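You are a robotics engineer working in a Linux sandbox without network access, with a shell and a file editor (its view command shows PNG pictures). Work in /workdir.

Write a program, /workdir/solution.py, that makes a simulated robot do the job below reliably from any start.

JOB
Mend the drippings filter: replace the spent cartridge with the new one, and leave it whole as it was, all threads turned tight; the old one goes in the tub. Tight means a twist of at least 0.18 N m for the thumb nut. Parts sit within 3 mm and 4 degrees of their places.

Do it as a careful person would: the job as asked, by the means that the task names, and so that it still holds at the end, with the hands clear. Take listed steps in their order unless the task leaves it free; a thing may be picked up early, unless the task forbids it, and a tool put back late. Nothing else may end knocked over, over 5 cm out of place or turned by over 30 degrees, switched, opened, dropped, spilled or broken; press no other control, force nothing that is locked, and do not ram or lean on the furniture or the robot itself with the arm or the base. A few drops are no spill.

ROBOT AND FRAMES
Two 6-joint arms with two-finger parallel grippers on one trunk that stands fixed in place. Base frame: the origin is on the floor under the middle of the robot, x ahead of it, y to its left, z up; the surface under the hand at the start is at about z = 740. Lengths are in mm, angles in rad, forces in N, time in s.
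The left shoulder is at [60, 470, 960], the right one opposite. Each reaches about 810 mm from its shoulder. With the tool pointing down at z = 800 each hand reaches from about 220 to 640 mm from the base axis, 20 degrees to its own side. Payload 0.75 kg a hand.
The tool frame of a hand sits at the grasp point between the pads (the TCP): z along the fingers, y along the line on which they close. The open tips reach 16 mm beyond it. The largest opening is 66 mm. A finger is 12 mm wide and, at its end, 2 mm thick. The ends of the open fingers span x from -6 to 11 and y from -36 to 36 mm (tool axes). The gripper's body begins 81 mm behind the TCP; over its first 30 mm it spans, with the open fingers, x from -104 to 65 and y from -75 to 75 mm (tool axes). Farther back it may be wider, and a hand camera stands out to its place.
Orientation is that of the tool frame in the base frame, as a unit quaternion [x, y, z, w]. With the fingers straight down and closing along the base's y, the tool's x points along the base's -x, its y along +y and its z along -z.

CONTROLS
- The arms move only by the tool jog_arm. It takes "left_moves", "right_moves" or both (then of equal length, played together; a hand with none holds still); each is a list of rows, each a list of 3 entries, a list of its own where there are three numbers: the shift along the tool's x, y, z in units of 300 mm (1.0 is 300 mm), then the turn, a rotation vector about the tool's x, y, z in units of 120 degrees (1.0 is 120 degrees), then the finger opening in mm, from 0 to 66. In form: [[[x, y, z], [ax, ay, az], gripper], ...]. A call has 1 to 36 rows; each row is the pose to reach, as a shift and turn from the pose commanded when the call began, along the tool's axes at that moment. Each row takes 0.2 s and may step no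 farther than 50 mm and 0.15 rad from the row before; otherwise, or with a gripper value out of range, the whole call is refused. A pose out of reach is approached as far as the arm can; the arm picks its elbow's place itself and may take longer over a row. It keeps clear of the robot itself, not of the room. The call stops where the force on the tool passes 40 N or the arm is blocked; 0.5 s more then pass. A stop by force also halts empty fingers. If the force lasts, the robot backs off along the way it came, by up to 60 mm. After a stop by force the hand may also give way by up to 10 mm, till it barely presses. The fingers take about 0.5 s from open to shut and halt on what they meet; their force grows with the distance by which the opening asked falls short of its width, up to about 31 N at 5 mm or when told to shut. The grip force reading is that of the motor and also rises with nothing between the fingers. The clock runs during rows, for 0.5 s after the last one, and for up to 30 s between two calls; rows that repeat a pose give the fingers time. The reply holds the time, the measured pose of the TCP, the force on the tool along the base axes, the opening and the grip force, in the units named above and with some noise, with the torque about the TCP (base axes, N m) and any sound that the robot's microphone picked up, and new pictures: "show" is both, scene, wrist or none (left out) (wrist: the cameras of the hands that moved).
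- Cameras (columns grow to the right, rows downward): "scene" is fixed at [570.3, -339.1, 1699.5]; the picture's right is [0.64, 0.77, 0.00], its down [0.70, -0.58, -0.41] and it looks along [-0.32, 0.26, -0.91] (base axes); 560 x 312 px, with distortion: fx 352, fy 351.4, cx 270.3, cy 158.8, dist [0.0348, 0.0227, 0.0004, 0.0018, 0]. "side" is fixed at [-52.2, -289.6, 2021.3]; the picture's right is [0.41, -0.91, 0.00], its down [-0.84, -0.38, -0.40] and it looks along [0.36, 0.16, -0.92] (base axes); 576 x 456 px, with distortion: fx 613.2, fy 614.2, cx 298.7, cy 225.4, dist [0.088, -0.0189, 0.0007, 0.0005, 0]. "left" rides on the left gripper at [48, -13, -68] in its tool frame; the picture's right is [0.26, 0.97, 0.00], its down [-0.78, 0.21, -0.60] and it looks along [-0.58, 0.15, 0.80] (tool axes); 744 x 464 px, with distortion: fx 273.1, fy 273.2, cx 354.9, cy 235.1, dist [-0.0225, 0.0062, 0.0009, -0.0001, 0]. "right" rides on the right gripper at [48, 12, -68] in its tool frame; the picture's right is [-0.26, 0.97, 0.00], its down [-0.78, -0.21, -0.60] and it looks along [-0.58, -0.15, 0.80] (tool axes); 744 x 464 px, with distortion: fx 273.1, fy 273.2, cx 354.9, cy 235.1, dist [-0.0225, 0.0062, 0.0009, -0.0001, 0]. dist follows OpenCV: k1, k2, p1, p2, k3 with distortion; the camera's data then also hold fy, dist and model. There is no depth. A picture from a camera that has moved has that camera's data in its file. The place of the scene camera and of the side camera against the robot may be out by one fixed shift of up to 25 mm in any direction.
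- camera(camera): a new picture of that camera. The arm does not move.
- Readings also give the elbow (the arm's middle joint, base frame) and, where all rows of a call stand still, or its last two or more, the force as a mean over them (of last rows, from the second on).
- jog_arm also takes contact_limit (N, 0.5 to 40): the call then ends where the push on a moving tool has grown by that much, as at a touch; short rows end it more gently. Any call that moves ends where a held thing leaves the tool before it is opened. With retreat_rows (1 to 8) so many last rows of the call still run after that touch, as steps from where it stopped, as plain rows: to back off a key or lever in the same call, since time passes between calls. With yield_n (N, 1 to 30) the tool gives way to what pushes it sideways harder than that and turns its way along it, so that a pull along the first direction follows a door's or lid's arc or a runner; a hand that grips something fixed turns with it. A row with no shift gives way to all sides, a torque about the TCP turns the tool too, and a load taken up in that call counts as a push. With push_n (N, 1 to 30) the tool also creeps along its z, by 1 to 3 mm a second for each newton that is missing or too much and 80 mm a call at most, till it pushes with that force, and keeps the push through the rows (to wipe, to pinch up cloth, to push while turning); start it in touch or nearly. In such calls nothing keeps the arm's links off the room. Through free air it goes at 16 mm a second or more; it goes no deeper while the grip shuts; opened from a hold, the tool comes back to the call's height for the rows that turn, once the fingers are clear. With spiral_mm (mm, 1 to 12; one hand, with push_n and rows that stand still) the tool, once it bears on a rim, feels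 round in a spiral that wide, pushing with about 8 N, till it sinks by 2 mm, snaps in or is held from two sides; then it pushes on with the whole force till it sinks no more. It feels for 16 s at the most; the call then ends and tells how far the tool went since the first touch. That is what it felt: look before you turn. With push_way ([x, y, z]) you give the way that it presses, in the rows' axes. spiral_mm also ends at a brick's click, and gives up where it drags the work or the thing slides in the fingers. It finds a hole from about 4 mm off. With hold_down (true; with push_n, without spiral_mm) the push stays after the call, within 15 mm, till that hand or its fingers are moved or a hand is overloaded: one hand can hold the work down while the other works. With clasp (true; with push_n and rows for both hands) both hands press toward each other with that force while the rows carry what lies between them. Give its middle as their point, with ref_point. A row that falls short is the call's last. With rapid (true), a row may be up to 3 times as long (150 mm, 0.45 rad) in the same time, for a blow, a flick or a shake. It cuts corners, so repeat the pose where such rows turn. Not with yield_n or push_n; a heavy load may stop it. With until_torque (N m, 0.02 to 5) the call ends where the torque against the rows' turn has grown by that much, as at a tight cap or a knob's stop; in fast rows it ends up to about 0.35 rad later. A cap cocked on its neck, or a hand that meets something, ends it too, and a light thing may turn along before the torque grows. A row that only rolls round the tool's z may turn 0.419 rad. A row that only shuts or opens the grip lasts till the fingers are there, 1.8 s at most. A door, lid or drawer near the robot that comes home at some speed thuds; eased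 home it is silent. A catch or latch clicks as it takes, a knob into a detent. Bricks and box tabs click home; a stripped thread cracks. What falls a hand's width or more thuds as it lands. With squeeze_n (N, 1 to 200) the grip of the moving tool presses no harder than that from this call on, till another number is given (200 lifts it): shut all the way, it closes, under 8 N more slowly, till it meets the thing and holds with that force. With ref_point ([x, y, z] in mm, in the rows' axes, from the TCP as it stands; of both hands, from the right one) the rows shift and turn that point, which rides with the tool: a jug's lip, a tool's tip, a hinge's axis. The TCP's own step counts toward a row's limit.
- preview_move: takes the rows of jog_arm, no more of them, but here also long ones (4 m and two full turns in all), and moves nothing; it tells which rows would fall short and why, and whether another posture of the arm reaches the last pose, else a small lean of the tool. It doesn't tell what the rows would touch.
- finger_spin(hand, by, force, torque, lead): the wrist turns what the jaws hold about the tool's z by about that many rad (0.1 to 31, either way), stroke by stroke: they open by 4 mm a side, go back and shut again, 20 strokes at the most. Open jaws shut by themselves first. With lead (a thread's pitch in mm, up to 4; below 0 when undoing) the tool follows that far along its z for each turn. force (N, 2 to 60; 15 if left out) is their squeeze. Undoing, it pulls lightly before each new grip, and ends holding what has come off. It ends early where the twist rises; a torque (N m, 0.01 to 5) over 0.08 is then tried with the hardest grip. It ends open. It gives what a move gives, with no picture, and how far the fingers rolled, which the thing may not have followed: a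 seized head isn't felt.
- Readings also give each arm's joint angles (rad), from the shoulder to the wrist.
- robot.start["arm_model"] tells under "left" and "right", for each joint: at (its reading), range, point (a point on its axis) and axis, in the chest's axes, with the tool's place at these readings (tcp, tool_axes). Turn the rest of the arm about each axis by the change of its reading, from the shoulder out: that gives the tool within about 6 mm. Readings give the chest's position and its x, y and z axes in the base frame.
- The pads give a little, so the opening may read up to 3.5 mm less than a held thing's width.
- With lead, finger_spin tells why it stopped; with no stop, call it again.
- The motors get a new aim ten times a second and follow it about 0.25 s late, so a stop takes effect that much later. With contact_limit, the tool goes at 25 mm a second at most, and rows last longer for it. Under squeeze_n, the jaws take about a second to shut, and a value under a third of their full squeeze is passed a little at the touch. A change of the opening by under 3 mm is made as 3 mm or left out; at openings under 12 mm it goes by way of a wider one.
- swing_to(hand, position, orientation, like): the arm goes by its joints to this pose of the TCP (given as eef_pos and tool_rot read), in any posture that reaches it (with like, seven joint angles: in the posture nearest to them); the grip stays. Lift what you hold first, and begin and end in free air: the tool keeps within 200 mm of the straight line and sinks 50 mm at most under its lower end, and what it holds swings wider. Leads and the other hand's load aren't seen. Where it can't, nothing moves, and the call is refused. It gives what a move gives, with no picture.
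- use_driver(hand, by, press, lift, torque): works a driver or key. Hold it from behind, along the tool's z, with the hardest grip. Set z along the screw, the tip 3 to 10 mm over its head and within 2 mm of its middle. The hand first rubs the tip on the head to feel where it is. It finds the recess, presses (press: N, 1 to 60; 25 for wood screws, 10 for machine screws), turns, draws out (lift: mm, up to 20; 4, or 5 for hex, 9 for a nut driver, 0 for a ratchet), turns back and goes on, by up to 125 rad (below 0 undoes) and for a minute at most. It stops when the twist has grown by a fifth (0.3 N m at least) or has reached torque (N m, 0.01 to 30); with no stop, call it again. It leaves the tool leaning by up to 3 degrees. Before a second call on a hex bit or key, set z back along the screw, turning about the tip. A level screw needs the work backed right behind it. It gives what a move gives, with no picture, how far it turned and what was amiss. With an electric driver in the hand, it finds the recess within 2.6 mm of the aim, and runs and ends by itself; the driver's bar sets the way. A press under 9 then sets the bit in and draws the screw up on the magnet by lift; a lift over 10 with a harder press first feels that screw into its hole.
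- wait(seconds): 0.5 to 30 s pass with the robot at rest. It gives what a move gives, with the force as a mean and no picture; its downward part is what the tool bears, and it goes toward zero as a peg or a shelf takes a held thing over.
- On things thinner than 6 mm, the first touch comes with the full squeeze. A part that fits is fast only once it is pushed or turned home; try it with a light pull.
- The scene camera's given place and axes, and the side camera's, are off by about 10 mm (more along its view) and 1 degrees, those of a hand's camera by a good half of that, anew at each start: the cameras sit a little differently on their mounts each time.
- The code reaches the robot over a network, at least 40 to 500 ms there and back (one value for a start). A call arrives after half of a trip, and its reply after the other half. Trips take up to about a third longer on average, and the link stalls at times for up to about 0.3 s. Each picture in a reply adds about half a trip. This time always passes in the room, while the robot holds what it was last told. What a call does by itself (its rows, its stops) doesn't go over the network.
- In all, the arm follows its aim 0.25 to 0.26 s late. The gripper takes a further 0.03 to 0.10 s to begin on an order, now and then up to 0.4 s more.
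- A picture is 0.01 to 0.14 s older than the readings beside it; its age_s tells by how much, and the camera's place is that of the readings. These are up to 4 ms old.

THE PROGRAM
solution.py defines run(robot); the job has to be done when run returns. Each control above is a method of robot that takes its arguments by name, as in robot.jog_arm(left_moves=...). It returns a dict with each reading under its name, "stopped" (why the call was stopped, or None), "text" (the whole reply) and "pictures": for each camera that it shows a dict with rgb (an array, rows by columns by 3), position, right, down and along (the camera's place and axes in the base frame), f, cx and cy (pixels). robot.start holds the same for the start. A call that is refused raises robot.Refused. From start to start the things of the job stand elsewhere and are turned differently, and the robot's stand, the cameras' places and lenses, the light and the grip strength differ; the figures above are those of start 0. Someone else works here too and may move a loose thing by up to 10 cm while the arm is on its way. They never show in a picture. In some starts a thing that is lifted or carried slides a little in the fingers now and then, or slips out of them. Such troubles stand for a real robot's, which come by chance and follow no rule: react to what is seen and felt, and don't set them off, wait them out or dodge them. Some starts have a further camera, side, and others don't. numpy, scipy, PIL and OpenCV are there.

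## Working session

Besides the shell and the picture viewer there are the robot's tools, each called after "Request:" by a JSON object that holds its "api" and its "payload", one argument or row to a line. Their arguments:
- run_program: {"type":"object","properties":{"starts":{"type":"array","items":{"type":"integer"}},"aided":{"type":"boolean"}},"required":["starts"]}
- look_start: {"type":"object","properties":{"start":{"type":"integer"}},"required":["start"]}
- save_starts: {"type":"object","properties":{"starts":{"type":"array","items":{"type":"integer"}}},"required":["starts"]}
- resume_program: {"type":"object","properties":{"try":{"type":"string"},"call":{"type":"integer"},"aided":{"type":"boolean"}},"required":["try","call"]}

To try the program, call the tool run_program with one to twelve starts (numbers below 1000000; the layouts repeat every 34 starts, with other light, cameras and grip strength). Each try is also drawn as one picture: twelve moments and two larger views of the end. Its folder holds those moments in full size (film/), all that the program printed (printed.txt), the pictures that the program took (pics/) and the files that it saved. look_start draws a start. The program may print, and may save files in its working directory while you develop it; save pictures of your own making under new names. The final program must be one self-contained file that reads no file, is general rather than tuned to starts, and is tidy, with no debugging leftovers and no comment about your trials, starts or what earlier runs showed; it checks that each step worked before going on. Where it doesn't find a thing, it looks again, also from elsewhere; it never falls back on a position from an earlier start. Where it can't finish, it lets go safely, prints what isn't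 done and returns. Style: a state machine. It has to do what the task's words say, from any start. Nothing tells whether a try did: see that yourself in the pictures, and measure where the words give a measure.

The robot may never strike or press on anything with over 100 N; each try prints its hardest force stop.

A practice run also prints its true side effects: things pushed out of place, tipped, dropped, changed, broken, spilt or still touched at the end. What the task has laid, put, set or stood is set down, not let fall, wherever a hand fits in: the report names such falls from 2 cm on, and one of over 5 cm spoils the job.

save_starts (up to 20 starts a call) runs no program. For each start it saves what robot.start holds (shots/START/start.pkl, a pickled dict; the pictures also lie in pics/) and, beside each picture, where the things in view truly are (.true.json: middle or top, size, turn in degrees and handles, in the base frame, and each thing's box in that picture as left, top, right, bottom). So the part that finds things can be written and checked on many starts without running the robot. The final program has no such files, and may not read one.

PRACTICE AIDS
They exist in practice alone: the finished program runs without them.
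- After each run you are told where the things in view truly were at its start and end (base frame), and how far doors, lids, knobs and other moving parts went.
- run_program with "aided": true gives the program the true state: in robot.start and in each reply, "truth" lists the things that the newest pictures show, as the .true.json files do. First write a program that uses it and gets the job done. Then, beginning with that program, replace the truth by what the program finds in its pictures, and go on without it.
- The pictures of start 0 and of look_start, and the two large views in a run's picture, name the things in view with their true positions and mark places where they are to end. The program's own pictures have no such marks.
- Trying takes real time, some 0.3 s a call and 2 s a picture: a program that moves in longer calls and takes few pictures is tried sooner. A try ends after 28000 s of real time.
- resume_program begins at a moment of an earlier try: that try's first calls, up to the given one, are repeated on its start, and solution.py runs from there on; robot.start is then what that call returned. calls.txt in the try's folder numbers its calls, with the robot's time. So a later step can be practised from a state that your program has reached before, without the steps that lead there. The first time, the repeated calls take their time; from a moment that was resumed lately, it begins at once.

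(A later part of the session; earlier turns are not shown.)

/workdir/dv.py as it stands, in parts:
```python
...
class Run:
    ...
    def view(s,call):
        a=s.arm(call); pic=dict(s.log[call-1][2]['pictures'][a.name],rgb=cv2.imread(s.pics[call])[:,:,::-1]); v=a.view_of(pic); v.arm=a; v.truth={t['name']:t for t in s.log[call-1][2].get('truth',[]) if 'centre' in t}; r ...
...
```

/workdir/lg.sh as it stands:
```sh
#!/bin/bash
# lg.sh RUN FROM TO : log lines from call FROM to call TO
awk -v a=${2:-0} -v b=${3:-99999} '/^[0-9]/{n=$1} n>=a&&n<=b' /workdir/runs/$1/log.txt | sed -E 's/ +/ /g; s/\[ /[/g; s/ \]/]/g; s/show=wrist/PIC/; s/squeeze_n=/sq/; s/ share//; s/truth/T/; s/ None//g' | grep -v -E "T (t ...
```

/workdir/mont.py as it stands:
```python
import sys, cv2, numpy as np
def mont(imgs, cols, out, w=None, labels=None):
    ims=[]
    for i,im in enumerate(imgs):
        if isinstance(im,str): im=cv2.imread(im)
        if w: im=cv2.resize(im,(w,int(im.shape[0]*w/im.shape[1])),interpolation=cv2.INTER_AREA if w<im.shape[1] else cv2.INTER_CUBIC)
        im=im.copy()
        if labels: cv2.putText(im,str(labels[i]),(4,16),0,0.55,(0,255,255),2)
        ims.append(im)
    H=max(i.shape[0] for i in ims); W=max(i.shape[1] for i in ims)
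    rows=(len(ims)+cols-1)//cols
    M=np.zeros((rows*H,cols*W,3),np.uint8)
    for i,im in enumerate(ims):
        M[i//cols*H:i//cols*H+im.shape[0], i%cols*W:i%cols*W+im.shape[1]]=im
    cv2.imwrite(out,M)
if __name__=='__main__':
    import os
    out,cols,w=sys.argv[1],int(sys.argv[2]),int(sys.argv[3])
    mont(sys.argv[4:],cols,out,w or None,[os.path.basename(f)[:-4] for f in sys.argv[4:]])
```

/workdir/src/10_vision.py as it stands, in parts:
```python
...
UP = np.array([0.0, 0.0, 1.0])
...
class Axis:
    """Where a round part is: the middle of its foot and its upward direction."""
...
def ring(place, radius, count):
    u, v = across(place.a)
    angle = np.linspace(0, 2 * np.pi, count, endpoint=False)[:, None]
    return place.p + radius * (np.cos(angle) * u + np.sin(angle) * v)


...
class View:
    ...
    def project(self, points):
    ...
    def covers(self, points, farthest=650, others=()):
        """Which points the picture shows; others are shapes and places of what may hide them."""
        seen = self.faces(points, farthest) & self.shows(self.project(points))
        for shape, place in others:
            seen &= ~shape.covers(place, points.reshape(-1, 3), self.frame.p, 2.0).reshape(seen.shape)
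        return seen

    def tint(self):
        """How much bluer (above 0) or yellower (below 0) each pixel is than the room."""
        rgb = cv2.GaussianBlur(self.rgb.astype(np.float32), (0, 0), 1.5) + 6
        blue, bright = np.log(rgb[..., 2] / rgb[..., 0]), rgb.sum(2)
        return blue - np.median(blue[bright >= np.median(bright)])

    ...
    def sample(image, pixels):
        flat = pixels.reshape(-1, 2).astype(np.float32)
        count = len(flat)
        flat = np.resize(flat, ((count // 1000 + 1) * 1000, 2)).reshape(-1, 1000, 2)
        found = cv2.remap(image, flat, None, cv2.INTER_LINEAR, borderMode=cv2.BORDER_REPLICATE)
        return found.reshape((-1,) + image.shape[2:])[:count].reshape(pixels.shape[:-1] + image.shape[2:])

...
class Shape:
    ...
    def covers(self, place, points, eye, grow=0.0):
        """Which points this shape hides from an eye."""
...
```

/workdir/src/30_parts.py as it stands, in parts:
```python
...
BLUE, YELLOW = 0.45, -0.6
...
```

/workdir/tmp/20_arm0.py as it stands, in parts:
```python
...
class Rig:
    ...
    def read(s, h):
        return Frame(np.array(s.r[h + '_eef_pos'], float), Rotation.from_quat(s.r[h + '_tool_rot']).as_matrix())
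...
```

View /workdir/runs/025_start12/film.png

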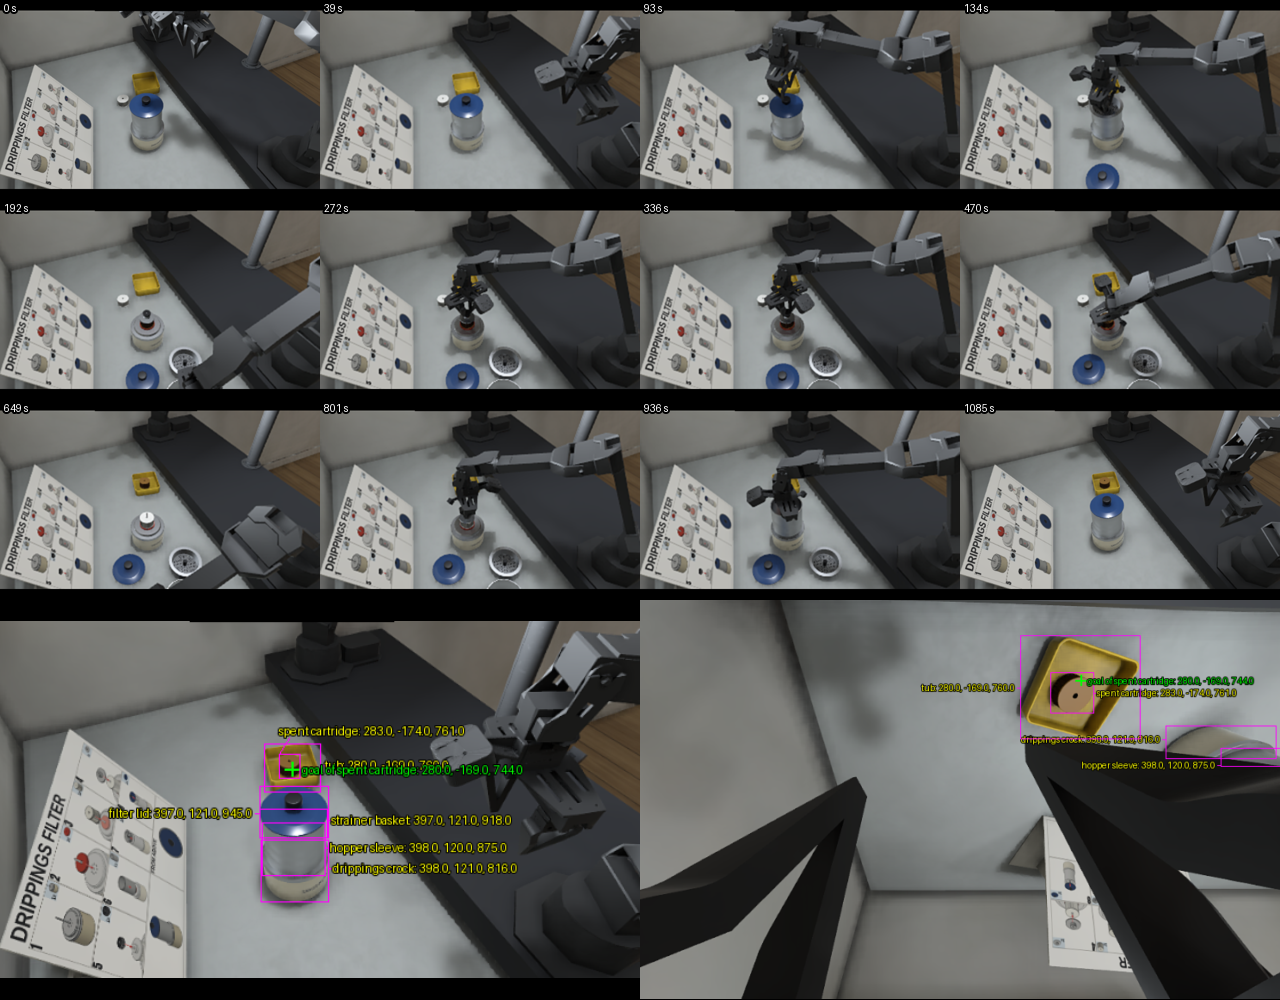

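```bash
cd /workdir && ./lg.sh 025_start12 186 206 175; echo ......; ./lg.sh 025_start12 289 306 175
```

```text
186 l 3 t 396.8 [402.8 111.4 904.5] [-0. 0.] F [2 -2 5] Tz 0.01 roll 0.01 gap 41.8 
187 l 1 PIC t 398.0 [402.6 111.8 903.6] [-0.1 0.1] F [2 -3 4] Tz 0.02 roll 0.01 gap 41.8 
 fit see_filter 0.67/310 [399.4 113.5 827.7] [0.2 -0.3] moved [0.2 0.1 0.2] 
 fit see 0.64/220 [399.4 113.8 868.1] [-0.4 -0.1] moved [-0.2 0.5 0.4] 
== GRASP clamp disc rise 6.2
188 l 3 t 400.1 [401. 111.1 887.8] [0.4 -0.1] F [2 -1 5] Tz -0.02 roll 0.01 gap 41.8 
189 l 2 sq200 t 401.9 [401.3 111.4 887.7] [0.6 0.1] F [1 0 8] Tz 0.01 roll 0.01 gap 20.9 
190 l 4 t 404.1 [400.7 110.9 922.4] [0.7 -0.2] F [5 -6 2] Tz 0.02 roll 0.01 gap 0.0 stopped in row 4 (left hand): the held thing left the tool; the commanded pose is now the m
== SETBACK stopped in row 4 (left hand): the held thing left the tool; the commanded pose is now the measured one
== RECOVER clamp disc rise 6.2
191 l 2 sq200 t 405.6 [400.5 111.1 922.2] [0.7 -0.2] F [4 -4 1] Tz 0.01 roll 0.01 gap 0.0 
192 l 1 t 406.7 [400.8 110.7 922.1] [0.8 -0.3] F [5 -5 3] Tz 0.03 roll 0.01 gap 0.0 
193 l 2 sq200 t 409.2 [400.5 110.9 921.8] [0.7 -0.2] F [5 -4 3] Tz 0.01 roll 0.01 gap 41.8 
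194 l 4 t 411.0 [400.9 110.1 961.2] [0.5 0.] F [0 0 -6] Tz 0.01 roll 0.01 gap 41.8 
== CHOOSE rise 6.2
== SEARCH clamp disc rise 6.2
195 l 4 t 412.8 [400.3 110.3 1012.] [0.4 0.3] F [-10 10 -5] Tz -0.01 roll 0.01 gap 41.8 
196 l 11 t 416.1 [271.3 175.1 1015.9] [-0.1 -0.1] F [9 -9 4] Tz -0.05 roll 0.57 gap 65.7 
197 l 1 PIC t 417.3 [271.1 175.2 1015.9] [-0.1 -0.2] F [8 -9 2] Tz -0.06 roll 0.57 gap 65.7 
 T clamp disc [398.0, 120.0, 874.0] -151.0 0
198 l 11 t 420.8 [363.7 252.7 1013.3] [-0.1 -0.] F [-7 4 -3] Tz -0.03 roll -0.61 gap 65.7 
199 l 1 PIC t 422.0 [364.1 252.6 1013.4] [-0. -0.] F [-7 4 -2] Tz 0.03 roll -0.61 gap 65.7 
 fit scan 0.26/68 [694.1 -90. 741.9] [-0.2 0.2] moved [2.1 -2. 1.7] BAD
 fit scan 0.27/62 [540.3 208.5 740.3] [0. -0.] moved [0.3 4.5 0.1] BAD
 fit scan 0.25/68 [630.2 -52.6 739.7] [-0. -0.] moved [-1.8 -0.6 -0.4] BAD
 fit scan 0.24/45 [539.2 225.3 740.] [-0. -0.] moved [-0.8 1.3 -0.1] BAD
 fit scan 0.00/0 [448. 96. 740.2] [0. 0.] moved [0. 0. 0.] BAD
 fit scan 0.90/12 [433. -151.3 739.9] [0. -0.] moved [1. 0.7 -0.2] BAD
 fit scan 0.20/67 [674.2 -123.9 742.6] [0. -0.] moved [2.2 -3.9 2.4] BAD
 fit scan 0.22/69 [628.2 -65.8 740.7] [-0.1 0.1] moved [0.2 -1.8 0.6] BAD
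 fit scan 0.57/18 [422.9 -112.8 743.2] [0.1 -0.2] moved [-1.1 -8.8 3.1] BAD
 fit scan 0.23/65 [531.9 196.8 740.5] [-0. 0.] moved [3.9 4.8 0.4] BAD
 fit <genexpr> 0.70/97 [400.1 115.3 866.6] [0.1 -0.4] moved [0.6 2. -1.2] 
== CHOOSE rise 6.2
== APPROACH clamp disc left 0 yaw -46 -2 TABLE [584. 456. 740.] rise 6.2
200 l 10 t 426.4 [401.5 110. 930.3] [-0.2 0.3] F [-11 12 -3] Tz -0.01 roll 0.00 gap 41.8 
201 l 1 PIC t 427.6 [401.4 109.7 930.4] [-0.2 0.3] F [-11 12 -2] Tz -0.06 roll 0.00 gap 41.8 
 fit see_filter 0.77/320 [398.8 113.4 827.3] [0.1 -0.3] moved [-0.6 -0. -0.4] 
 fit see 0.56/202 [398.9 113.7 867.9] [0.3 0.2] moved [0.1 0.5 0.6] 
202 l 3 t 430.2 [401.1 111.3 904.6] [-0.1 -0.1] F [1 -3 5] Tz -0.01 roll 0.00 gap 41.8 
203 l 1 PIC t 431.4 [401.3 111.4 903.8] [-0.1 -0.1] F [1 -1 4] Tz -0.04 roll 0.00 gap 41.8 
 fit see_filter 0.69/307 [399.4 113.5 827.6] [0.2 -0.5] moved [0.7 0. 0.3] 
 fit see 0.64/219 [399.5 113.7 868.2] [-0.3 -0.4] moved [-0. 0.6 0.5] 
== GRASP clamp disc rise 6.2
204 l 3 t 433.8 [401.8 110.3 888.3] [0.4 0.3] F [2 -1 5] Tz 0.02 roll 0.02 gap 41.8 
205 l 1 t 435.0 [400.4 111.2 887.6] [0.1 0.6] F [-3 2 -4] Tz 0.04 roll 0.01 gap 41.8 
206 l 1 t 436.2 [401.6 111.5 888.1] [0.4 0.6] F [2 -2 0] Tz 0.01 roll 0.02 gap 41.8 
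......
289 l 3 t 607.6 [591.8 454.5 779.4] [-0.6 -0.2] F [4 1 5] Tz 0.03 roll 0.00 gap 41.8 
290 l 1 PIC t 608.8 [591.6 454.5 778.9] [-0.6 -0.2] F [2 1 4] Tz -0.01 roll 0.00 gap 41.8 
 fit see 0.66/216 [588.6 455.4 742.8] [0.1 0.2] moved [0.2 0.1 0.1] 
== GRASP clamp disc rise 6.2
291 l 3 t 610.8 [591.7 454.7 761.9] [0. -0.2] F [3 0 4] Tz 0.05 roll 0.00 gap 41.8 
292 l 2 sq200 t 612.5 [591.7 455.5 762.] [0. -0.2] F [-1 -1 8] Tz -0.03 roll 0.00 gap 20.9 
293 l 4 t 615.0 [592.8 455.8 785.9] [-0. -0.1] F [6 -1 0] Tz -0.01 roll 0.00 gap 0.0 stopped in row 4 (left hand): the held thing left the tool; the commanded pose is now the 
== SETBACK stopped in row 4 (left hand): the held thing left the tool; the commanded pose is now the measured one
== RECOVER clamp disc rise 6.2
294 l 2 sq200 t 616.4 [592.6 455.8 785.7] [-0. -0.1] F [5 0 1] Tz -0.03 roll 0.00 gap 0.0 
295 l 1 t 617.5 [592.6 455.8 785.6] [-0.1 -0.1] F [4 0 0] Tz 0.01 roll 0.00 gap 0.0 
296 l 2 sq200 t 619.1 [592.5 455.7 785.5] [-0.1 -0.1] F [6 0 0] Tz 0.01 roll 0.00 gap 41.8 
297 l 4 t 620.9 [591.5 455.7 823.1] [-0.4 -0.1] F [-1 0 -7] Tz 0.04 roll 0.00 gap 41.8 
== CHOOSE rise 6.2
== SEARCH clamp disc rise 6.2
298 l 8 t 623.6 [592.7 455.3 1014.] [0.6 -0.] F [-23 0 -8] Tz -0.04 roll 0.00 gap 41.8 
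299 l 13 t 627.3 [456.1 410.1 1015.7] [0.4 -0.1] F [14 -1 3] Tz -0.05 roll 0.56 gap 65.7 
300 l 1 PIC t 628.5 [455.9 410. 1015.7] [0.4 -0.2] F [13 -2 3] Tz -0.06 roll 0.56 gap 65.7 
 T clamp disc [581.0, 465.0, 746.0] -109.0 0
301 l 11 t 632.0 [467.1 528. 1015.] [-0.2 0.] F [-13 -2 -5] Tz 0.0 roll -0.59 gap 65.7 
302 l 1 PIC t 633.2 [467.3 528.1 1015.1] [-0.2 0.1] F [-12 -2 -4] Tz 0.04 roll -0.59 gap 65.7 
 fit scan 0.60/87 [588.1 457.9 738.7] [0.3 0.2] moved [0.1 1.9 -1.5] 
 fit scan 0.17/108 [421. 400.9 739.4] [0. 0.] moved [-3. 0.9 -0.8] BAD
 fit scan 0.15/106 [438.6 401.9 739.9] [-0. 0.] moved [-1.4 1.9 -0.3] BAD
 fit scan 0.32/74 [661.4 131.2 740.4] [0.1 -0.] moved [1.4 -0.8 0.3] BAD
 fit scan 0.26/51 [650.2 110.1 740.2] [0.1 0.] moved [-1.8 -1.9 0.] BAD
 fit scan 0.09/71 [425. 402.3 740.2] [-0. 0.] moved [-3. 2.3 0.] BAD
 fit scan 0.57/87 [591.2 455.6 738.9] [0.1 -0.1] moved [3.2 -0.4 -1.2] 
 fit scan 0.13/72 [441.4 400.1 739.6] [-0.1 -0.] moved [-2.6 4.1 -0.6] BAD
 fit scan 0.10/67 [419.4 404.3 739.1] [-0. -0.] moved [7.4 8.3 -1.] BAD
 fit scan 0.00/0 [408. 148. 740.2] [0. 0.] moved [0. 0. 0.] BAD
== CHOOSE rise 6.2
== APPROACH clamp disc left 0 yaw -1 -46 FILTER [399. 113. 868.] rise 6.2
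303 l 12 t 637.5 [590. 459.4 801.1] [-0.4 -0.2] F [-15 2 3] Tz -0.03 roll 0.00 gap 41.8 
304 l 1 PIC t 638.8 [590.7 459.2 800.8] [-0.4 -0.2] F [-14 0 3] Tz -0.01 roll 0.00 gap 41.8 
 fit see 0.71/199 [588.7 456.1 742.7] [0.4 0.] moved [0.7 -1.7 4.] 
305 l 3 t 641.2 [592. 455.4 778.8] [-0.4 -0.2] F [-13 1 4] Tz -0.03 roll 0.01 gap 41.8 
306 l 1 PIC t 642.4 [592.3 455.3 778.7] [-0.3 -0.2] F [-11 1 4] Tz 0.02 roll 0.01 gap 41.8 
 fit see 0.66/216 [588.9 455.8 742.8] [0.1 0.3] moved [0.2 -0.3 0.1] 
== GRASP clamp disc rise 6.2
```

```bash
cd /workdir && ./lg.sh 025_start7 214 219 165; echo ......; ./lg.sh 025_start7 281 284 165; echo ....;  ./lg.sh 025_start7 505 531 150
```

```text
214 r 7 t 376.6 [385.6 102.7 930.4] [13.6 24.2] F [0 0 -6] Tz -0.04 roll 0.01 gap 51.3 head pan, tilt: [0.188, 1.091]
215 r 1 PIC t 377.5 [385.6 102.8 931.1] [13.6 24.2] F [1 3 -6] Tz -0.02 roll 0.01 gap 51.3 head pan, tilt: [0.188, 1.091]
 T spent cartridge [387.0, 104.0, 919.0] -77.0 0
 fit see_held 0.71/251 [385.7 102.9 904.3] [0.6 0.7] moved [0.5 0.2 -0.3] 
== SET_DOWN spent cartridge rise 6.2
216 r 21 t 382.9 [334.5 -161.9 832.3] [-13.8 25.2] F [8 6 -6] Tz -0.28 roll -1.94 gap 51.3 head pan, tilt: [0.188, 1.091]
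217 r 1 PIC t 383.9 [334.3 -162. 832.6] [-13.8 25.1] F [7 5 -6] Tz -0.24 roll -1.94 gap 51.3 head pan, tilt: [0.188, 1.091]
 T spent cartridge [332.0, -164.0, 821.0] -20.0 0
 fit see_held 0.73/249 [334.1 -161.7 805.7] [0.3 0.2] moved [0.1 -0.2 -0.] 
== SETBACK the tub isn't where it was
== CHOOSE rise 6.2
== SET_DOWN spent cartridge rise 6.2
218 r 9 t 387.1 [503.6 -214.8 792.1] [-4.9 28.3] F [-8 -2 4] Tz 0.2 roll -1.80 gap 51.3 head pan, tilt: [0.188, 1.091]
219 r 1 PIC t 388.0 [504.7 -215.1 792.3] [-4.7 28.4] F [-3 -2 2] Tz 0.23 roll -1.80 gap 51.3 head pan, tilt: [0.188, 1.091]
 T spent cartridge [502.0, -218.0, 781.0] -38.0 0
 fit see_held 0.72/250 [505. -214.8 765.5] [-0.4 0.1] moved [0.1 -0.1 0.] 
......
281 r 26 t 489.3 [241. -380.4 1091.7] [0.2 0.1] F [2 3 -4] Tz -0.03 roll 0.21 gap 66.0 head pan, tilt: [0.188, 1.091]
282 l 16 t 493.3 [360.8 458.4 798.5] [-0.3 -0.2] F [-8 0 4] Tz 0.08 roll 0.01 gap 42.0 head pan, tilt: [0.188, 1.091]
283 l 1 PIC t 494.2 [361.2 458.5 798.7] [-0.2 -0.2] F [-8 -1 4] Tz 0.09 roll 0.01 gap 42.0 head pan, tilt: [0.188, 1.091]
 T clamp disc [279.0, 481.0, 746.0] -31.0 0
 fit see 0.16/167 [365.6 439.9 742.1] [-0.1 0.2] moved [6. -18.3 3.8] BAD
== SETBACK the clamp disc isn't where it was
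== CHOOSE rise 6.2
== SEARCH clamp disc rise 6.2
284 l 9 t 497.4 [361.9 459.4 1016.3] [-0.1 -0.1] F [0 0 -7] Tz 0.03 roll 0.01 gap 42.0 head pan, tilt: [0.188, 1.091]
....
505 l 1 t 841.7 [424.8 133.5 929.6] [-1.5 -1.5] F [13 -10 -3] Tz 0.01 roll -0.12 gap 2.7 head pan, tilt: [0.188, 1.091]
506 l 1 t 842.6 [424.8 133.6 930.] [-1.5 -1.6] F [11 -11 -3] Tz 0.01 roll -0.12 gap 2.7 head pan, tilt: [0.188, 1.091]
507 l 1 t 843.5 [424.8 133.7 930.1] [-1.5 -1.5] F [12 -8 -4] Tz 0.03 roll -0.12 gap 2.7 head pan, tilt: [0.188, 1.091]
508 l 1 t 844.4 [424.7 133.5 930.1] [-1.5 -1.6] F [9 -8 -4] Tz -0.02 roll -0.12 gap 2.7 head pan, tilt: [0.188, 1.091]
509 l 1 PIC t 845.3 [424.7 133.5 930.4] [-1.4 -1.6] F [7 -8 -3] Tz 0.01 roll -0.12 gap 2.7 head pan, tilt: [0.188, 1.091]
 T hopper sleeve [383.0, 106.0, 884.0] -106.0 2
 fit see_held 0.68/270 [379.1 101.2 829.7] [2.1 -0.2] moved [-1.1 1.2 0.1] 
 fit see_filter 0.61/145 [379.8 99.2 829.4] [-0.1 0.4] moved [0.2 0. 2.4] 
510 l 1 t 846.6 [422.5 133. 932.4] [0.5 -1.9] F [14 -11 -3] Tz -0.04 roll -0.11 gap 2.7 head pan, tilt: [0.188, 1.091]
511 l 1 t 847.6 [422.3 133.2 933.2] [0.6 -2.] F [10 -9 -4] Tz -0.02 roll -0.11 gap 2.7 head pan, tilt: [0.188, 1.091]
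512 l 1 t 848.5 [422.3 133.2 933.5] [0.6 -2.] F [9 -9 -4] Tz 0.02 roll -0.11 gap 2.7 head pan, tilt: [0.188, 1.091]
513 l 1 t 849.5 [422.2 133.3 933.7] [0.6 -2.1] F [9 -8 -5] Tz -0.01 roll -0.11 gap 2.7 head pan, tilt: [0.188, 1.091]
514 l 1 PIC t 850.4 [422. 133.1 933.7] [0.6 -2.1] F [10 -8 -4] Tz 0.0 roll -0.11 gap 2.7 head pan, tilt: [0.188, 1.091]
 T hopper sleeve [382.0, 105.0, 886.0] -106.0 1
 fit see_held 0.74/273 [380.1 100.1 831.7] [-0.1 0.3] moved [0.2 0.1 -0.1] 
 fit see_filter 0.63/138 [379.7 99.1 829.3] [-0.1 0.1] moved [-0.1 -0. -0.1] 
515 l 1 t 851.7 [422.1 133.1 933.9] [0.6 -2.1] F [9 -9 -5] Tz -0.01 roll -0.11 gap 2.7 head pan, tilt: [0.188, 1.091]
516 l 1 t 852.7 [421.9 132.2 934.1] [0.6 -2.4] F [4 -4 -1] Tz -0.09 roll -0.11 gap 2.7 head pan, tilt: [0.188, 1.091]
517 l 1 t 853.6 [422.1 132.4 934.1] [0.6 -2.3] F [-1 0 -4] Tz 0.02 roll -0.12 gap 2.7 head pan, tilt: [0.188, 1.091]
518 l 1 PIC t 854.5 [422.1 132.3 934.1] [0.6 -2.4] F [3 -4 -1] Tz -0.04 roll -0.12 gap 2.7 head pan, tilt: [0.188, 1.091]
 T hopper sleeve [382.0, 104.0, 886.0] -107.0 1
 fit see_held 0.76/273 [379.8 99.2 832.2] [-0.1 0.5] moved [0. 0. -0.] 
 fit see_filter 0.65/135 [379.4 98.8 827.1] [1.2 0.2] moved [-0.2 -0.3 -2.2] 
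519 l 1 t 855.8 [422. 132.5 925.5] [-0. -1.7] F [3 -2 2] Tz 0.01 roll -0.07 gap 2.7 head pan, tilt: [0.188, 1.091]
520 l 3 t 857.1 [423.6 131.6 923.1] [0.1 -2.3] F [2 -2 19] Tz -0.04 roll -0.11 gap 2.7 head pan, tilt: [0.188, 1.091]
521 l 1 t 858.1 [424. 132.3 927.6] [-0.8 -1.7] F [-13 9 -6] Tz 0.06 roll -0.12 gap 2.7 head pan, tilt: [0.188, 1.091]
522 l 1 t 859.0 [423.8 132.9 928.6] [-1. -1.6] F [5 -5 -7] Tz 0.01 roll -0.12 gap 2.7 head pan, tilt: [0.188, 1.091]
523 l 1 t 860.0 [423.9 132.9 929.2] [-1. -1.7] F [9 -8 -5] Tz -0.06 roll -0.10 gap 2.7 head pan, tilt: [0.188, 1.091]
524 l 1 t 860.9 [423.7 132.5 931.2] [-0.8 -1.9] F [11 -11 -2] Tz -0.01 roll -0.10 gap 2.7 head pan, tilt: [0.188, 1.091]
525 l 1 PIC t 861.8 [423.8 132.4 931.3] [-0.8 -1.9] F [12 -10 -2] Tz 0.0 roll -0.10 gap 2.7 head pan, tilt: [0.188, 1.091]
 T hopper sleeve [383.0, 104.0, 884.0] -105.0 1
 fit see_held 0.72/268 [379.3 99.9 830.2] [1.8 -0.5] moved [-0.5 0.8 0.1] 
 fit see_filter 0.63/137 [379.3 98.9 827.2] [1.1 0.2] moved [-0.2 0.1 0.] 
526 l 1 t 863.0 [423.5 132.2 931.4] [-0.9 -2.] F [2 -2 -2] Tz 0.01 roll -0.09 gap 2.7 head pan, tilt: [0.188, 1.091]
527 l 1 PIC t 863.9 [423.4 132.2 931.4] [-0.9 -2.] F [2 -1 -3] Tz 0.01 roll -0.09 gap 2.7 head pan, tilt: [0.188, 1.091]
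 T hopper sleeve [383.0, 103.0, 884.0] -105.0 1
 fit see_held 0.74/271 [379.3 98.9 830.5] [1.8 -0.4] moved [0. -0. -0.] 
 fit see_filter 0.67/135 [379.3 98.9 827.2] [1.1 0.2] moved [0. -0. 0.] 
528 l 1 t 865.2 [426.3 129.6 923.4] [-0.7 -2.2] F [-2 2 3] Tz -0.01 roll -0.16 gap 2.7 head pan, tilt: [0.188, 1.091]
529 l 3 t 866.6 [424.2 131.2 923.] [0.7 -3.3] F [12 -8 6] Tz -0.34 roll -0.13 gap 2.7 head pan, tilt: [0.188, 1.091]
530 l 9 t 869.1 [424.4 132.4 1011.8] [-0.4 -2.5] F [-14 12 -9] Tz 0.02 roll -0.11 gap 2.7 head pan, tilt: [0.188, 1.091]
== SETBACK the hopper sleeve doesn't go on
== CHOOSE rise 0.1
== SET_DOWN hopper sleeve rise 0.1
531 l 18 t 873.6 [591.8 489.1 864.8] [2.3 0.4] F [-2 0 1] Tz -0.05 roll 0.45 gap 2.7 head pan, tilt: [0.188, 1.091]
```

```bash
cd /workdir && cat > moved.py <<'EOF'
import sys,re
# when did the crock / tub move (aided runs)
for r in sys.argv[1:]:
    st=''; n=0; last={}; out=[]
    for l in open(f'/workdir/runs/{r}/log.txt'):
        if l.startswith('== ') and l.split()[1].isupper() and 'SETBACK' not in l: st=' '.join(l.split()[1:4])
        m=re.match(r'(\d+) ',l)
        if m: n=int(m.group(1))
        m=re.match(r'\s+truth (drippings crock|tub) \[([-\d.]+), ([-\d.]+), ([-\d.]+)\] ([-\d.]+)',l)
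        if m:
            v=[float(m.group(i)) for i in(2,3,5)]; k=m.group(1)[-5:]
            if k in last and max(abs(a-b) for a,b in zip(v,last[k]))>=1: out.append('%d %s %s(%d,%d,%d°)'%(n,st.replace(' rise','')[:14],k,*[a-b for a,b in zip(v,last[k])]))
            last[k]=v
    print(r,'; '.join(out))
EOF
python3 moved.py 025_start0 025_start5 025_start7 025_start12
```

```text
025_start0 105 UNSCREW thumb  crock(0,0,1°); 243 RELEASE spent  tub(2,2,0°); 353 TIGHTEN thumb  crock(0,1,0°); 410 TIGHTEN thumb  crock(-5,0,-5°)
025_start5 238 RELEASE spent  tub(3,2,0°); 333 TIGHTEN thumb  crock(0,-1,0°); 359 TIGHTEN thumb  crock(0,0,-1°); 415 TIGHTEN thumb  crock(1,-3,-3°)
025_start7 100 UNSCREW thumb  crock(-1,0,0°); 252 RELEASE spent  tub(3,3,0°); 441 TIGHTEN thumb  crock(-1,1,-2°); 476 TIGHTEN thumb  crock(-1,0,0°); 481 TIGHTEN thumb  crock(0,0,-1°)
025_start12 117 UNSCREW thumb  crock(0,1,0°); 236 RELEASE spent  tub(0,-1,0°); 435 TIGHTEN thumb  crock(-1,0,-1°); 440 TIGHTEN thumb  crock(1,1,-1°)
```

```bash
cd /workdir && cat > t10.py <<'EOF'
exec(open('dv.py').read())
ims=[];lab=[]
for run in sys.argv[1:]:
    R=Run(run); L=open(R.dir+'/log.txt').read().split('\n'); tub=None; st=''
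    import re
    for l in L:
        m=re.match(r'== APPROACH spent.*TUB \[(.*)\]',l)
        if m: tub=np.array(m.group(1).split(),float)
        if l.startswith('== '): st=l
        m=re.match(r'(\d+) \w 1 show',l)
        if m and st.startswith('== SET_DOWN spent') and tub is not None:
            c=int(m.group(1)); v=R.view(c); f=[f for f in R.fits if f['call']==c][0]
            im=v.rgb[:,:,::-1].copy(); fl=ring(Axis(tub,UP),42,36); seen=v.covers(fl,others=[(f['shape'],f['place'])]); px=v.project(fl); t=v.sample(v.tint(),px)
            for p,s,k in zip(px,seen,t): cv2.circle(im,tuple(np.round(p).astype(int)),3,(0,255,0) if s and k<YELLOW else (0,0,255) if s else (255,0,0),-1)
            print(run,c,np.round(t[seen],2)); ims.append(im); lab.append(f'{run} {c}'); tub=None
mont(ims,2,'/workdir/tmp/m.png',None,lab)
EOF
python3 t10.py 025_start7 025_start0 025_start5; ./lg.sh 025_start0 385 412 120
```

```text
025_start7 217 [-0.58 -0.6  -0.59 -0.61 -0.64 -0.66 -0.67 -0.67 -0.65]
025_start7 244 [-1.02 -1.03 -0.95 -0.94 -1.1  -1.17 -1.09 -0.96 -0.95 -0.98 -1.   -1.   -0.94 -0.87 -0.85 -0.85 -0.88 -0.88]
025_start0 235 [-0.65 -0.64 -0.64 -0.64 -0.65 -0.83 -0.83 -0.84 -1.07 -1.32 -1.37 -1.31 -1.29 -1.31 -1.24 -0.77 -0.74 -0.76 -0.71 -0.72 -0.74 -0.7  -0.69 -0.7 ]
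025_start5 231 [-0.89 -0.92 -0.91 -0.95 -0.99 -0.95 -0.89 -0.87 -0.82 -0.83 -0.86 -0.74 -0.75 -0.81 -1.02 -1.06 -1.   -0.96 -0.92 -0.93 -0.91]
385 l 1 t 668.1 [385.1 41.2 895.4] [-0.1 -0.5] F [0 1 -3] Tz 0.01 roll 2.58 gap 38.0 
386 l 2 sq16 t 669.9 [385.4 42.2 895.6] [-0.1 -0.3] F [7 -9 2] Tz -0.02 roll 2.58 gap 27.3 
387 l 2 t 671.0 [385.4 42.2 892.9] [-0.1 -0.4] F [9 -12 15] Tz 0.0 roll 2.58 gap 27.3 
388 l 21 until_torque=0.1 t 675.3 [382.3 40.4 892.3] [-0.5 -0.5] F [2 -4 2] Tz -0.29 roll 0.59 gap 27.1 stopped in row 9
389 l 2 sq200 t 676.4 [382.3 40.4 892.3] [-0.5 -0.5] F [2 -4 2] Tz -0.17 roll 0.60 gap 26.7 
390 l 2 t 677.5 [382.3 40.4 891.9] [-0.5 -0.6] F [11 -12 25] Tz -0.04 roll 0.61 gap 26.7 
391 l 4 t 679.0 [382.2 40.4 891.8] [-0.5 -0.7] F [-2 1 18] Tz 0.05 roll 0.56 gap 26.7 
392 l 4 t 680.5 [382.1 40.6 892.] [-0.6 -0.6] F [-2 2 17] Tz 0.05 roll 0.50 gap 26.7 
393 l 4 t 682.1 [382.3 40.5 891.8] [-0.5 -0.6] F [10 -12 24] Tz 0.06 roll 0.44 gap 26.7 
394 l 4 t 683.6 [382.1 40.6 891.7] [-0.6 -0.7] F [-3 2 16] Tz 0.1 roll 0.38 gap 26.5 
395 l 4 t 685.1 [382.1 40.6 891.6] [-0.6 -0.7] F [10 -14 23] Tz 0.03 roll 0.32 gap 26.5 
396 l 4 t 686.7 [381.9 40.7 891.6] [-0.6 -0.7] F [-4 5 14] Tz 0.15 roll 0.27 gap 26.5 
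397 l 4 t 688.7 [381.3 41.1 888.3] [-0.7 -0.5] F [0 1 14] Tz -0.03 roll 0.19 gap 24.6 
398 l 4 t 690.2 [381.3 41.2 887.8] [-0.9 -0.6] F [3 -5 16] Tz 0.09 roll 0.14 gap 24.6 
399 l 4 t 691.8 [381.4 41.2 887.4] [-1. -0.4] F [-6 6 13] Tz 0.16 roll 0.09 gap 24.4 
400 l 4 t 693.3 [381.3 41.2 887.2] [-1. -0.4] F [8 -10 19] Tz 0.09 roll 0.02 gap 24.4 
401 l 4 t 694.8 [381.4 41.3 886.9] [-0.9 -0.3] F [5 -7 18] Tz 0.23 roll -0.04 gap 24.4 
402 l 4 t 696.4 [381.1 41.3 886.6] [-1. -0.2] F [6 -7 18] Tz 0.19 roll -0.10 gap 24.1 
403 l 4 t 697.9 [381.1 41.4 886.6] [-0.9 -0.3] F [12 -14 21] Tz 0.24 roll -0.15 gap 24.1 
404 l 4 t 699.4 [381. 41.6 886.6] [-0.9 -0.3] F [-2 0 13] Tz 0.32 roll -0.21 gap 24.1 
405 l 4 t 700.9 [381.1 41.5 886.6] [-0.9 -0.3] F [4 -8 17] Tz 0.35 roll -0.23 gap 24.1 
406 l 4 t 702.5 [380.9 41.6 886.5] [-1. -0.3] F [6 -10 16] Tz 0.33 roll -0.27 gap 24.1 
407 l 4 t 704.0 [380.9 41.7 886.5] [-1. -0.3] F [7 -9 20] Tz 0.39 roll -0.29 gap 24.1 
408 l 4 t 705.5 [380.9 41.7 886.5] [-1. -0.3] F [6 -11 19] Tz 0.43 roll -0.32 gap 24.1 
409 l 4 t 707.1 [380.9 41.8 886.5] [-1. -0.3] F [6 -10 20] Tz 0.42 roll -0.35 gap 24.1 
410 l 1 PIC t 708.0 [380.8 41.8 886.5] [-1. -0.4] F [6 -10 20] Tz 0.38 roll -0.35 gap 24.1 
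 T drippings crock [392.0, 44.0, 816.0] -116.0 0
 T new cartridge [392.0, 44.0, 851.0] 35.0 0
 T clamp disc [392.0, 44.0, 874.0] -118.0 0
 T thumb nut [392.0, 44.0, 887.0] -56.0 0
 fit see_filter 0.61/305 [380.9 41.2 826.7] [-0.1 -0.2] moved [-4.1 -0.1 -0.8] 
411 l 1 t 709.2 [380.6 42.1 887.] [-1. -0.3] F [-13 15 0] Tz 0.36 roll -0.35 gap 24.1 
412 l 2 sq200 t 710.6 [380.5 41.7 887.7] [-1.2 -0.4] F [-9 9 -1] Tz 0.02 roll -0.38 gap 42.0 
```

View /workdir/tmp/m.png

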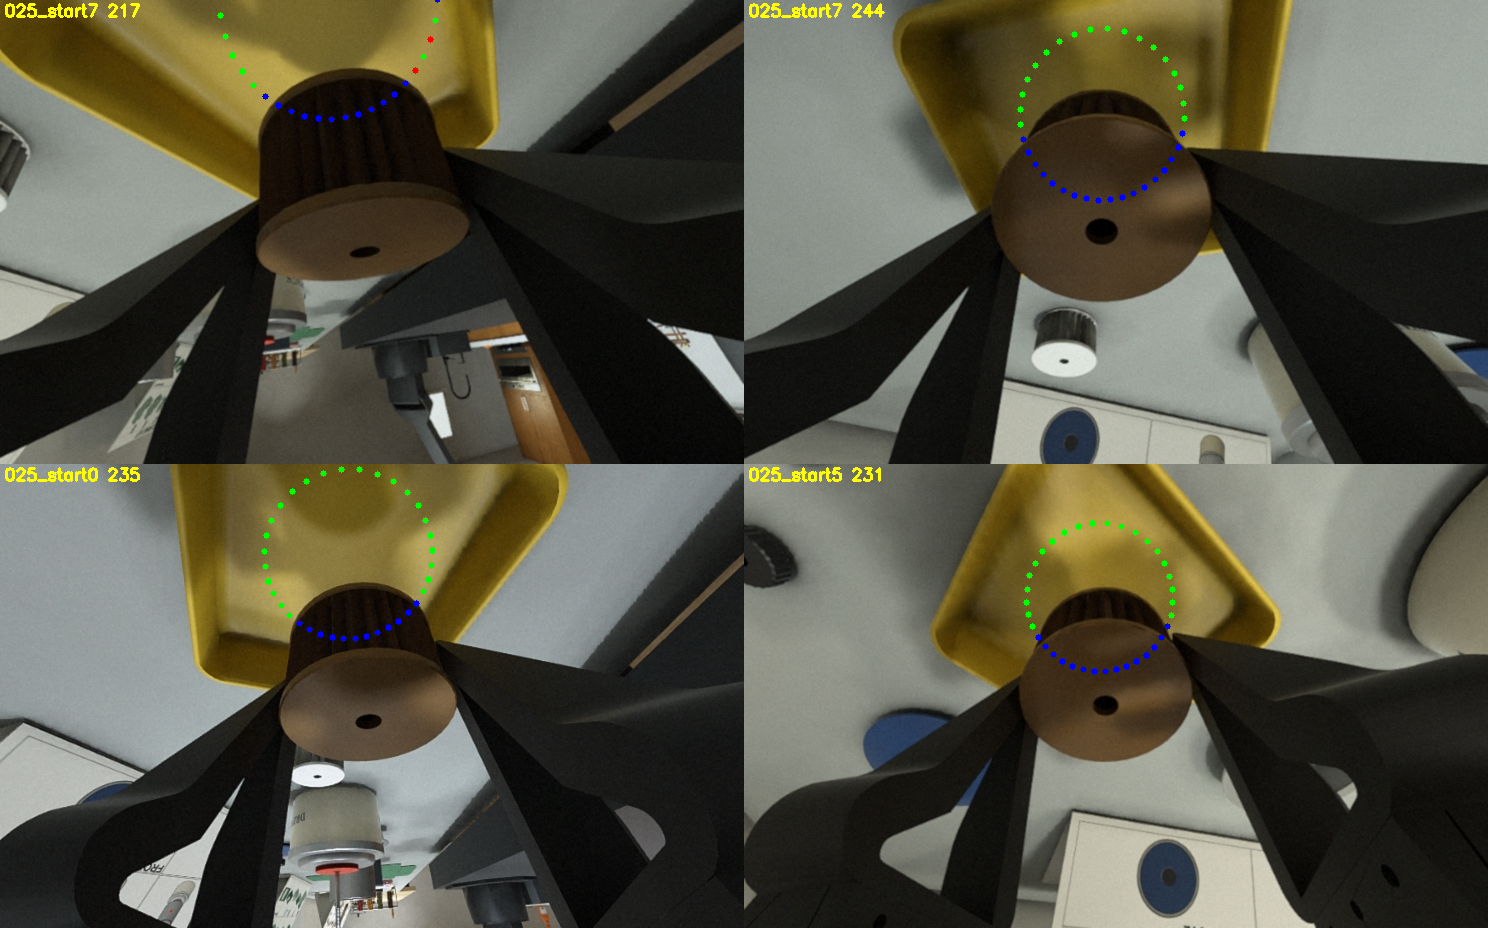

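```bash
cd /workdir && cat > t11.py <<'EOF'
import re,sys,numpy as np,collections
D=collections.defaultdict(list)
for r in sys.argv[1:]:
    st=''; fz=828; nz=None; pend=[]
    for l in open(f'/workdir/runs/{r}/log.txt'):
        if l.startswith('== '): st=l
        m=re.match(r'\s+fit see_filter share \S+ \[([^\]]*)\]',l)
        if m: fz=0.7*fz+0.3*float(m.group(1).split()[2])
        m=re.match(r'\s+truth thumb nut \[[-\d.]+, [-\d.]+, ([-\d.]+)\]',l)
        if m: nz=float(m.group(1))
        m=re.match(r'(\d+) (\w) (.*?) t [\d.]+ \[([^\]]*)\].*gap ([\d.]+)',l)
        if m and nz and ('UNSCREW' in st or 'TIGHTEN' in st or 'GRASP thumb nut rise' in st) and float(m.group(5))<30 and ('squeeze' in m.group(3) or 'show' in m.group(3)):
            z=float(m.group(4).split()[2]); 
            if z>870 and z<915: D[round(z-fz-(nz-887+52))].append(float(m.group(5)))
for k in sorted(D): print(k,len(D[k]),np.round(np.percentile(D[k],[0,25,50,75,100]),1))
EOF
python3 t11.py 025_start0 025_start5 025_start7 025_start12 024_start12; ./lg.sh 025_start5 385 418 120;  ./lg.sh 025_start7 425 445 120
```

```text
6 3 [24.1 24.2 24.3 24.5 24.7]
7 1 [24.6 24.6 24.6 24.6 24.6]
8 1 [24.8 24.8 24.8 24.8 24.8]
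9 5 [24.6 25.1 25.1 25.1 25.2]
10 3 [25.  25.1 25.2 25.2 25.2]
11 10 [25.1 25.7 25.9 26.1 27. ]
12 16 [25.2 25.6 26.1 26.8 27.3]
13 45 [25.5 26.6 27.  27.  27.4]
14 58 [26.4 26.7 27.  27.  27.6]
15 29 [26.6 26.7 27.  27.  27.4]
16 9 [26.7 26.9 27.  27.  27.1]
17 2 [26.6 26.8 27.  27.2 27.4]
18 2 [26.9 26.9 27.  27.  27. ]
19 1 [27.4 27.4 27.4 27.4 27.4]
385 r 2 sq16 t 649.2 [293.1 -71.8 894.] [0.1 -0.] F [6 11 1] Tz -0.01 roll -2.58 gap 27.6 
386 r 2 t 650.3 [292.9 -72. 893.2] [0.1 0.] F [6 12 14] Tz 0.01 roll -2.58 gap 27.7 
387 r 21 until_torque=0.1 t 654.4 [295.8 -73.8 890.5] [0.4 -0.3] F [3 5 4] Tz -0.37 roll -0.26 gap 25.4 stopped in row 1
388 r 2 sq200 t 655.5 [295.8 -73.7 890.5] [0.4 -0.3] F [1 2 2] Tz -0.25 roll -0.27 gap 25.1 
389 r 2 t 656.5 [295.7 -73.9 890.2] [0.4 -0.3] F [3 7 19] Tz -0.05 roll -0.28 gap 25.1 
390 r 4 t 658.0 [295.7 -74. 890.1] [0.4 -0.3] F [4 7 20] Tz 0.09 roll -0.23 gap 25.0 
391 r 4 t 659.5 [295.7 -74. 890.] [0.4 -0.3] F [3 8 20] Tz 0.05 roll -0.17 gap 25.0 
392 r 4 t 661.0 [295.6 -73.9 890.] [0.4 -0.3] F [6 12 21] Tz 0.12 roll -0.11 gap 25.0 
393 r 4 t 662.5 [295.6 -74.1 890.] [0.4 -0.3] F [3 6 18] Tz 0.11 roll -0.06 gap 25.0 
394 r 4 t 663.9 [295.6 -74.2 890.] [0.5 -0.3] F [7 10 23] Tz 0.04 roll 0.01 gap 25.0 
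395 r 4 t 665.4 [295.6 -74.2 890.] [0.5 -0.2] F [6 11 23] Tz 0.16 roll 0.07 gap 25.0 
396 r 4 t 666.9 [295.5 -74.2 889.9] [0.5 -0.2] F [6 10 22] Tz 0.09 roll 0.13 gap 25.0 
397 r 4 t 668.4 [295.4 -74.2 889.9] [0.5 -0.2] F [6 11 22] Tz 0.08 roll 0.19 gap 25.0 
398 r 4 t 669.8 [295.5 -74.2 889.7] [0.5 -0.2] F [6 11 21] Tz 0.08 roll 0.25 gap 25.0 
399 r 4 t 671.3 [295.3 -74.3 889.6] [0.5 -0.2] F [3 5 19] Tz 0.22 roll 0.30 gap 25.0 
400 r 4 t 672.8 [295.3 -74.3 889.6] [0.5 -0.2] F [4 6 19] Tz 0.16 roll 0.36 gap 24.8 
401 r 4 t 674.2 [295.3 -74.3 889.5] [0.5 -0.2] F [-1 0 16] Tz 0.3 roll 0.42 gap 24.8 
402 r 4 t 675.7 [295.3 -74.3 889.5] [0.5 -0.2] F [-1 -2 18] Tz 0.32 roll 0.45 gap 24.8 
403 r 4 t 677.2 [295.1 -74.3 889.4] [0.5 -0.3] F [3 5 19] Tz 0.23 roll 0.48 gap 24.8 
404 r 4 t 678.7 [295.1 -74.4 889.3] [0.5 -0.3] F [4 5 19] Tz 0.27 roll 0.54 gap 24.8 
405 r 4 t 680.1 [295. -74.4 889.3] [0.5 -0.3] F [3 5 21] Tz 0.32 roll 0.60 gap 24.8 
406 r 4 t 681.6 [295. -74.4 889.3] [0.5 -0.3] F [5 6 20] Tz 0.26 roll 0.63 gap 24.7 
407 r 4 t 683.1 [295. -74.4 889.2] [0.5 -0.3] F [3 7 21] Tz 0.3 roll 0.68 gap 24.7 
408 r 4 t 684.6 [294.8 -74.3 889.2] [0.5 -0.3] F [4 6 18] Tz 0.35 roll 0.71 gap 24.7 
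409 r 4 t 686.0 [294.8 -74.3 889.] [0.5 -0.3] F [3 4 18] Tz 0.39 roll 0.74 gap 24.7 
410 r 4 t 687.5 [294.9 -74.3 888.9] [0.6 -0.3] F [5 6 21] Tz 0.36 roll 0.77 gap 24.7 
411 r 4 t 689.0 [294.9 -74.3 888.9] [0.6 -0.3] F [4 6 21] Tz 0.4 roll 0.80 gap 24.7 
412 r 4 t 690.5 [294.7 -74.4 888.9] [0.6 -0.3] F [4 5 19] Tz 0.39 roll 0.83 gap 24.7 
413 r 4 t 691.9 [294.7 -74.4 888.8] [0.6 -0.3] F [4 4 19] Tz 0.45 roll 0.86 gap 24.7 
414 r 4 t 693.4 [294.7 -74.5 888.8] [0.6 -0.3] F [3 4 20] Tz 0.48 roll 0.89 gap 24.6 
415 r 1 PIC t 694.3 [294.8 -74.3 888.8] [0.6 -0.3] F [4 4 20] Tz 0.37 roll 0.89 gap 24.6 
 T drippings crock [306.0, -74.0, 816.0] -85.0 0
 T new cartridge [306.0, -74.0, 851.0] 53.0 0
 T clamp disc [305.0, -74.0, 874.0] -108.0 0
 T thumb nut [306.0, -74.0, 887.0] -96.0 0
 fit see_filter 0.77/338 [295.4 -74.2 826.4] [1.2 0.2] moved [1.7 -3.2 -0.5] 
416 r 1 t 695.5 [294.8 -74.2 889.] [0.6 -0.3] F [4 7 3] Tz 0.25 roll 0.90 gap 24.6 
417 r 2 sq200 t 696.7 [294.6 -74.5 888.6] [0.6 -0.3] F [6 7 2] Tz 0.05 roll 0.92 gap 41.6 
418 r 3 t 698.0 [294.8 -74.7 888.5] [0.6 -0.3] F [0 -1 -2] Tz -0.04 roll -0.01 gap 41.6 
425 l 4 t 724.0 [382.4 99.4 887.9] [0. 0.3] F [9 -8 18] Tz 0.31 roll -1.08 gap 24.3 head pan, tilt: [0.188, 1.091]
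426 l 4 t 725.5 [382.2 98.8 888.] [0.1 0.3] F [5 -6 16] Tz 0.33 roll -1.11 gap 24.3 head pan, tilt: [0.188, 1.091]
427 l 4 t 727.0 [382.2 98.8 888.1] [0.1 0.2] F [0 0 12] Tz 0.4 roll -1.14 gap 24.3 head pan, tilt: [0.188, 1.091]
428 l 4 t 728.5 [382.2 98.8 888.] [0. 0.3] F [5 -6 14] Tz 0.36 roll -1.18 gap 24.3 head pan, tilt: [0.188, 1.091]
429 l 4 t 730.0 [382.1 98.7 888.] [0.1 0.3] F [8 -8 15] Tz 0.35 roll -1.20 gap 24.3 head pan, tilt: [0.188, 1.091]
430 l 4 t 731.5 [382.1 98.6 888.] [0.1 0.2] F [4 -5 15] Tz 0.37 roll -1.23 gap 24.3 head pan, tilt: [0.188, 1.091]
431 l 4 t 733.1 [382. 98.6 888.] [-0. 0.2] F [4 -6 14] Tz 0.34 roll -1.27 gap 24.3 head pan, tilt: [0.188, 1.091]
432 l 4 t 734.6 [382. 98.6 888.1] [0. 0.3] F [0 -2 11] Tz 0.38 roll -1.29 gap 24.3 head pan, tilt: [0.188, 1.091]
433 l 4 t 736.1 [381.9 98.6 888.] [0. 0.3] F [5 -5 14] Tz 0.28 roll -1.33 gap 24.3 head pan, tilt: [0.188, 1.091]
434 l 4 t 737.6 [382. 98.6 888.] [0. 0.3] F [6 -6 16] Tz 0.28 roll -1.36 gap 24.3 head pan, tilt: [0.188, 1.091]
435 l 4 t 739.1 [382. 98.6 888.] [0. 0.3] F [5 -6 16] Tz 0.31 roll -1.39 gap 24.3 head pan, tilt: [0.188, 1.091]
436 l 4 t 740.6 [382. 98.6 888.] [0. 0.3] F [6 -6 16] Tz 0.3 roll -1.41 gap 24.3 head pan, tilt: [0.188, 1.091]
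437 l 4 t 742.1 [382.1 98.5 888.] [0.1 0.3] F [5 -6 16] Tz 0.36 roll -1.45 gap 24.3 head pan, tilt: [0.188, 1.091]
438 l 4 t 743.6 [382. 98.5 888.] [0. 0.3] F [5 -6 16] Tz 0.34 roll -1.48 gap 24.3 head pan, tilt: [0.188, 1.091]
439 l 4 t 745.1 [382. 98.4 888.] [0. 0.3] F [5 -6 16] Tz 0.35 roll -1.51 gap 24.3 head pan, tilt: [0.188, 1.091]
440 l 4 t 746.6 [381.9 98.5 887.9] [0.1 0.2] F [9 -10 18] Tz 0.34 roll -1.54 gap 24.3 head pan, tilt: [0.188, 1.091]
441 l 1 PIC t 747.6 [381.9 98.5 887.9] [0.1 0.2] F [10 -10 18] Tz 0.31 roll -1.54 gap 24.3 head pan, tilt: [0.188, 1.091
 T drippings crock [383.0, 103.0, 816.0] -79.0 0
 T new cartridge [383.0, 103.0, 851.0] -117.0 0
 T clamp disc [383.0, 103.0, 874.0] -87.0 0
 T thumb nut [383.0, 103.0, 887.0] -66.0 0
 fit see_filter 0.64/312 [380.6 97.4 828.2] [-0.9 -0.2] moved [-1.4 -0.5 -0.4] 
442 l 1 t 748.8 [381.7 98.4 888.] [-0. 0.2] F [-8 8 1] Tz 0.21 roll -1.54 gap 24.3 head pan, tilt: [0.188, 1.091]
443 l 2 sq200 t 750.1 [382. 98.3 888.4] [0.1 0.2] F [-7 7 -2] Tz 0.07 roll -1.56 gap 38.4 head pan, tilt: [0.188, 1.091]
444 l 11 t 753.0 [383.1 97.8 888.7] [0.4 0.1] F [4 -4 2] Tz -0.02 roll 2.60 gap 38.4 head pan, tilt: [0.188, 1.091]
445 l 1 t 754.0 [380.8 97.5 892.4] [0. 0.1] F [-1 1 -6] Tz 0.02 roll 2.61 gap 38.4 head pan, tilt: [0.188, 1.091]
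```

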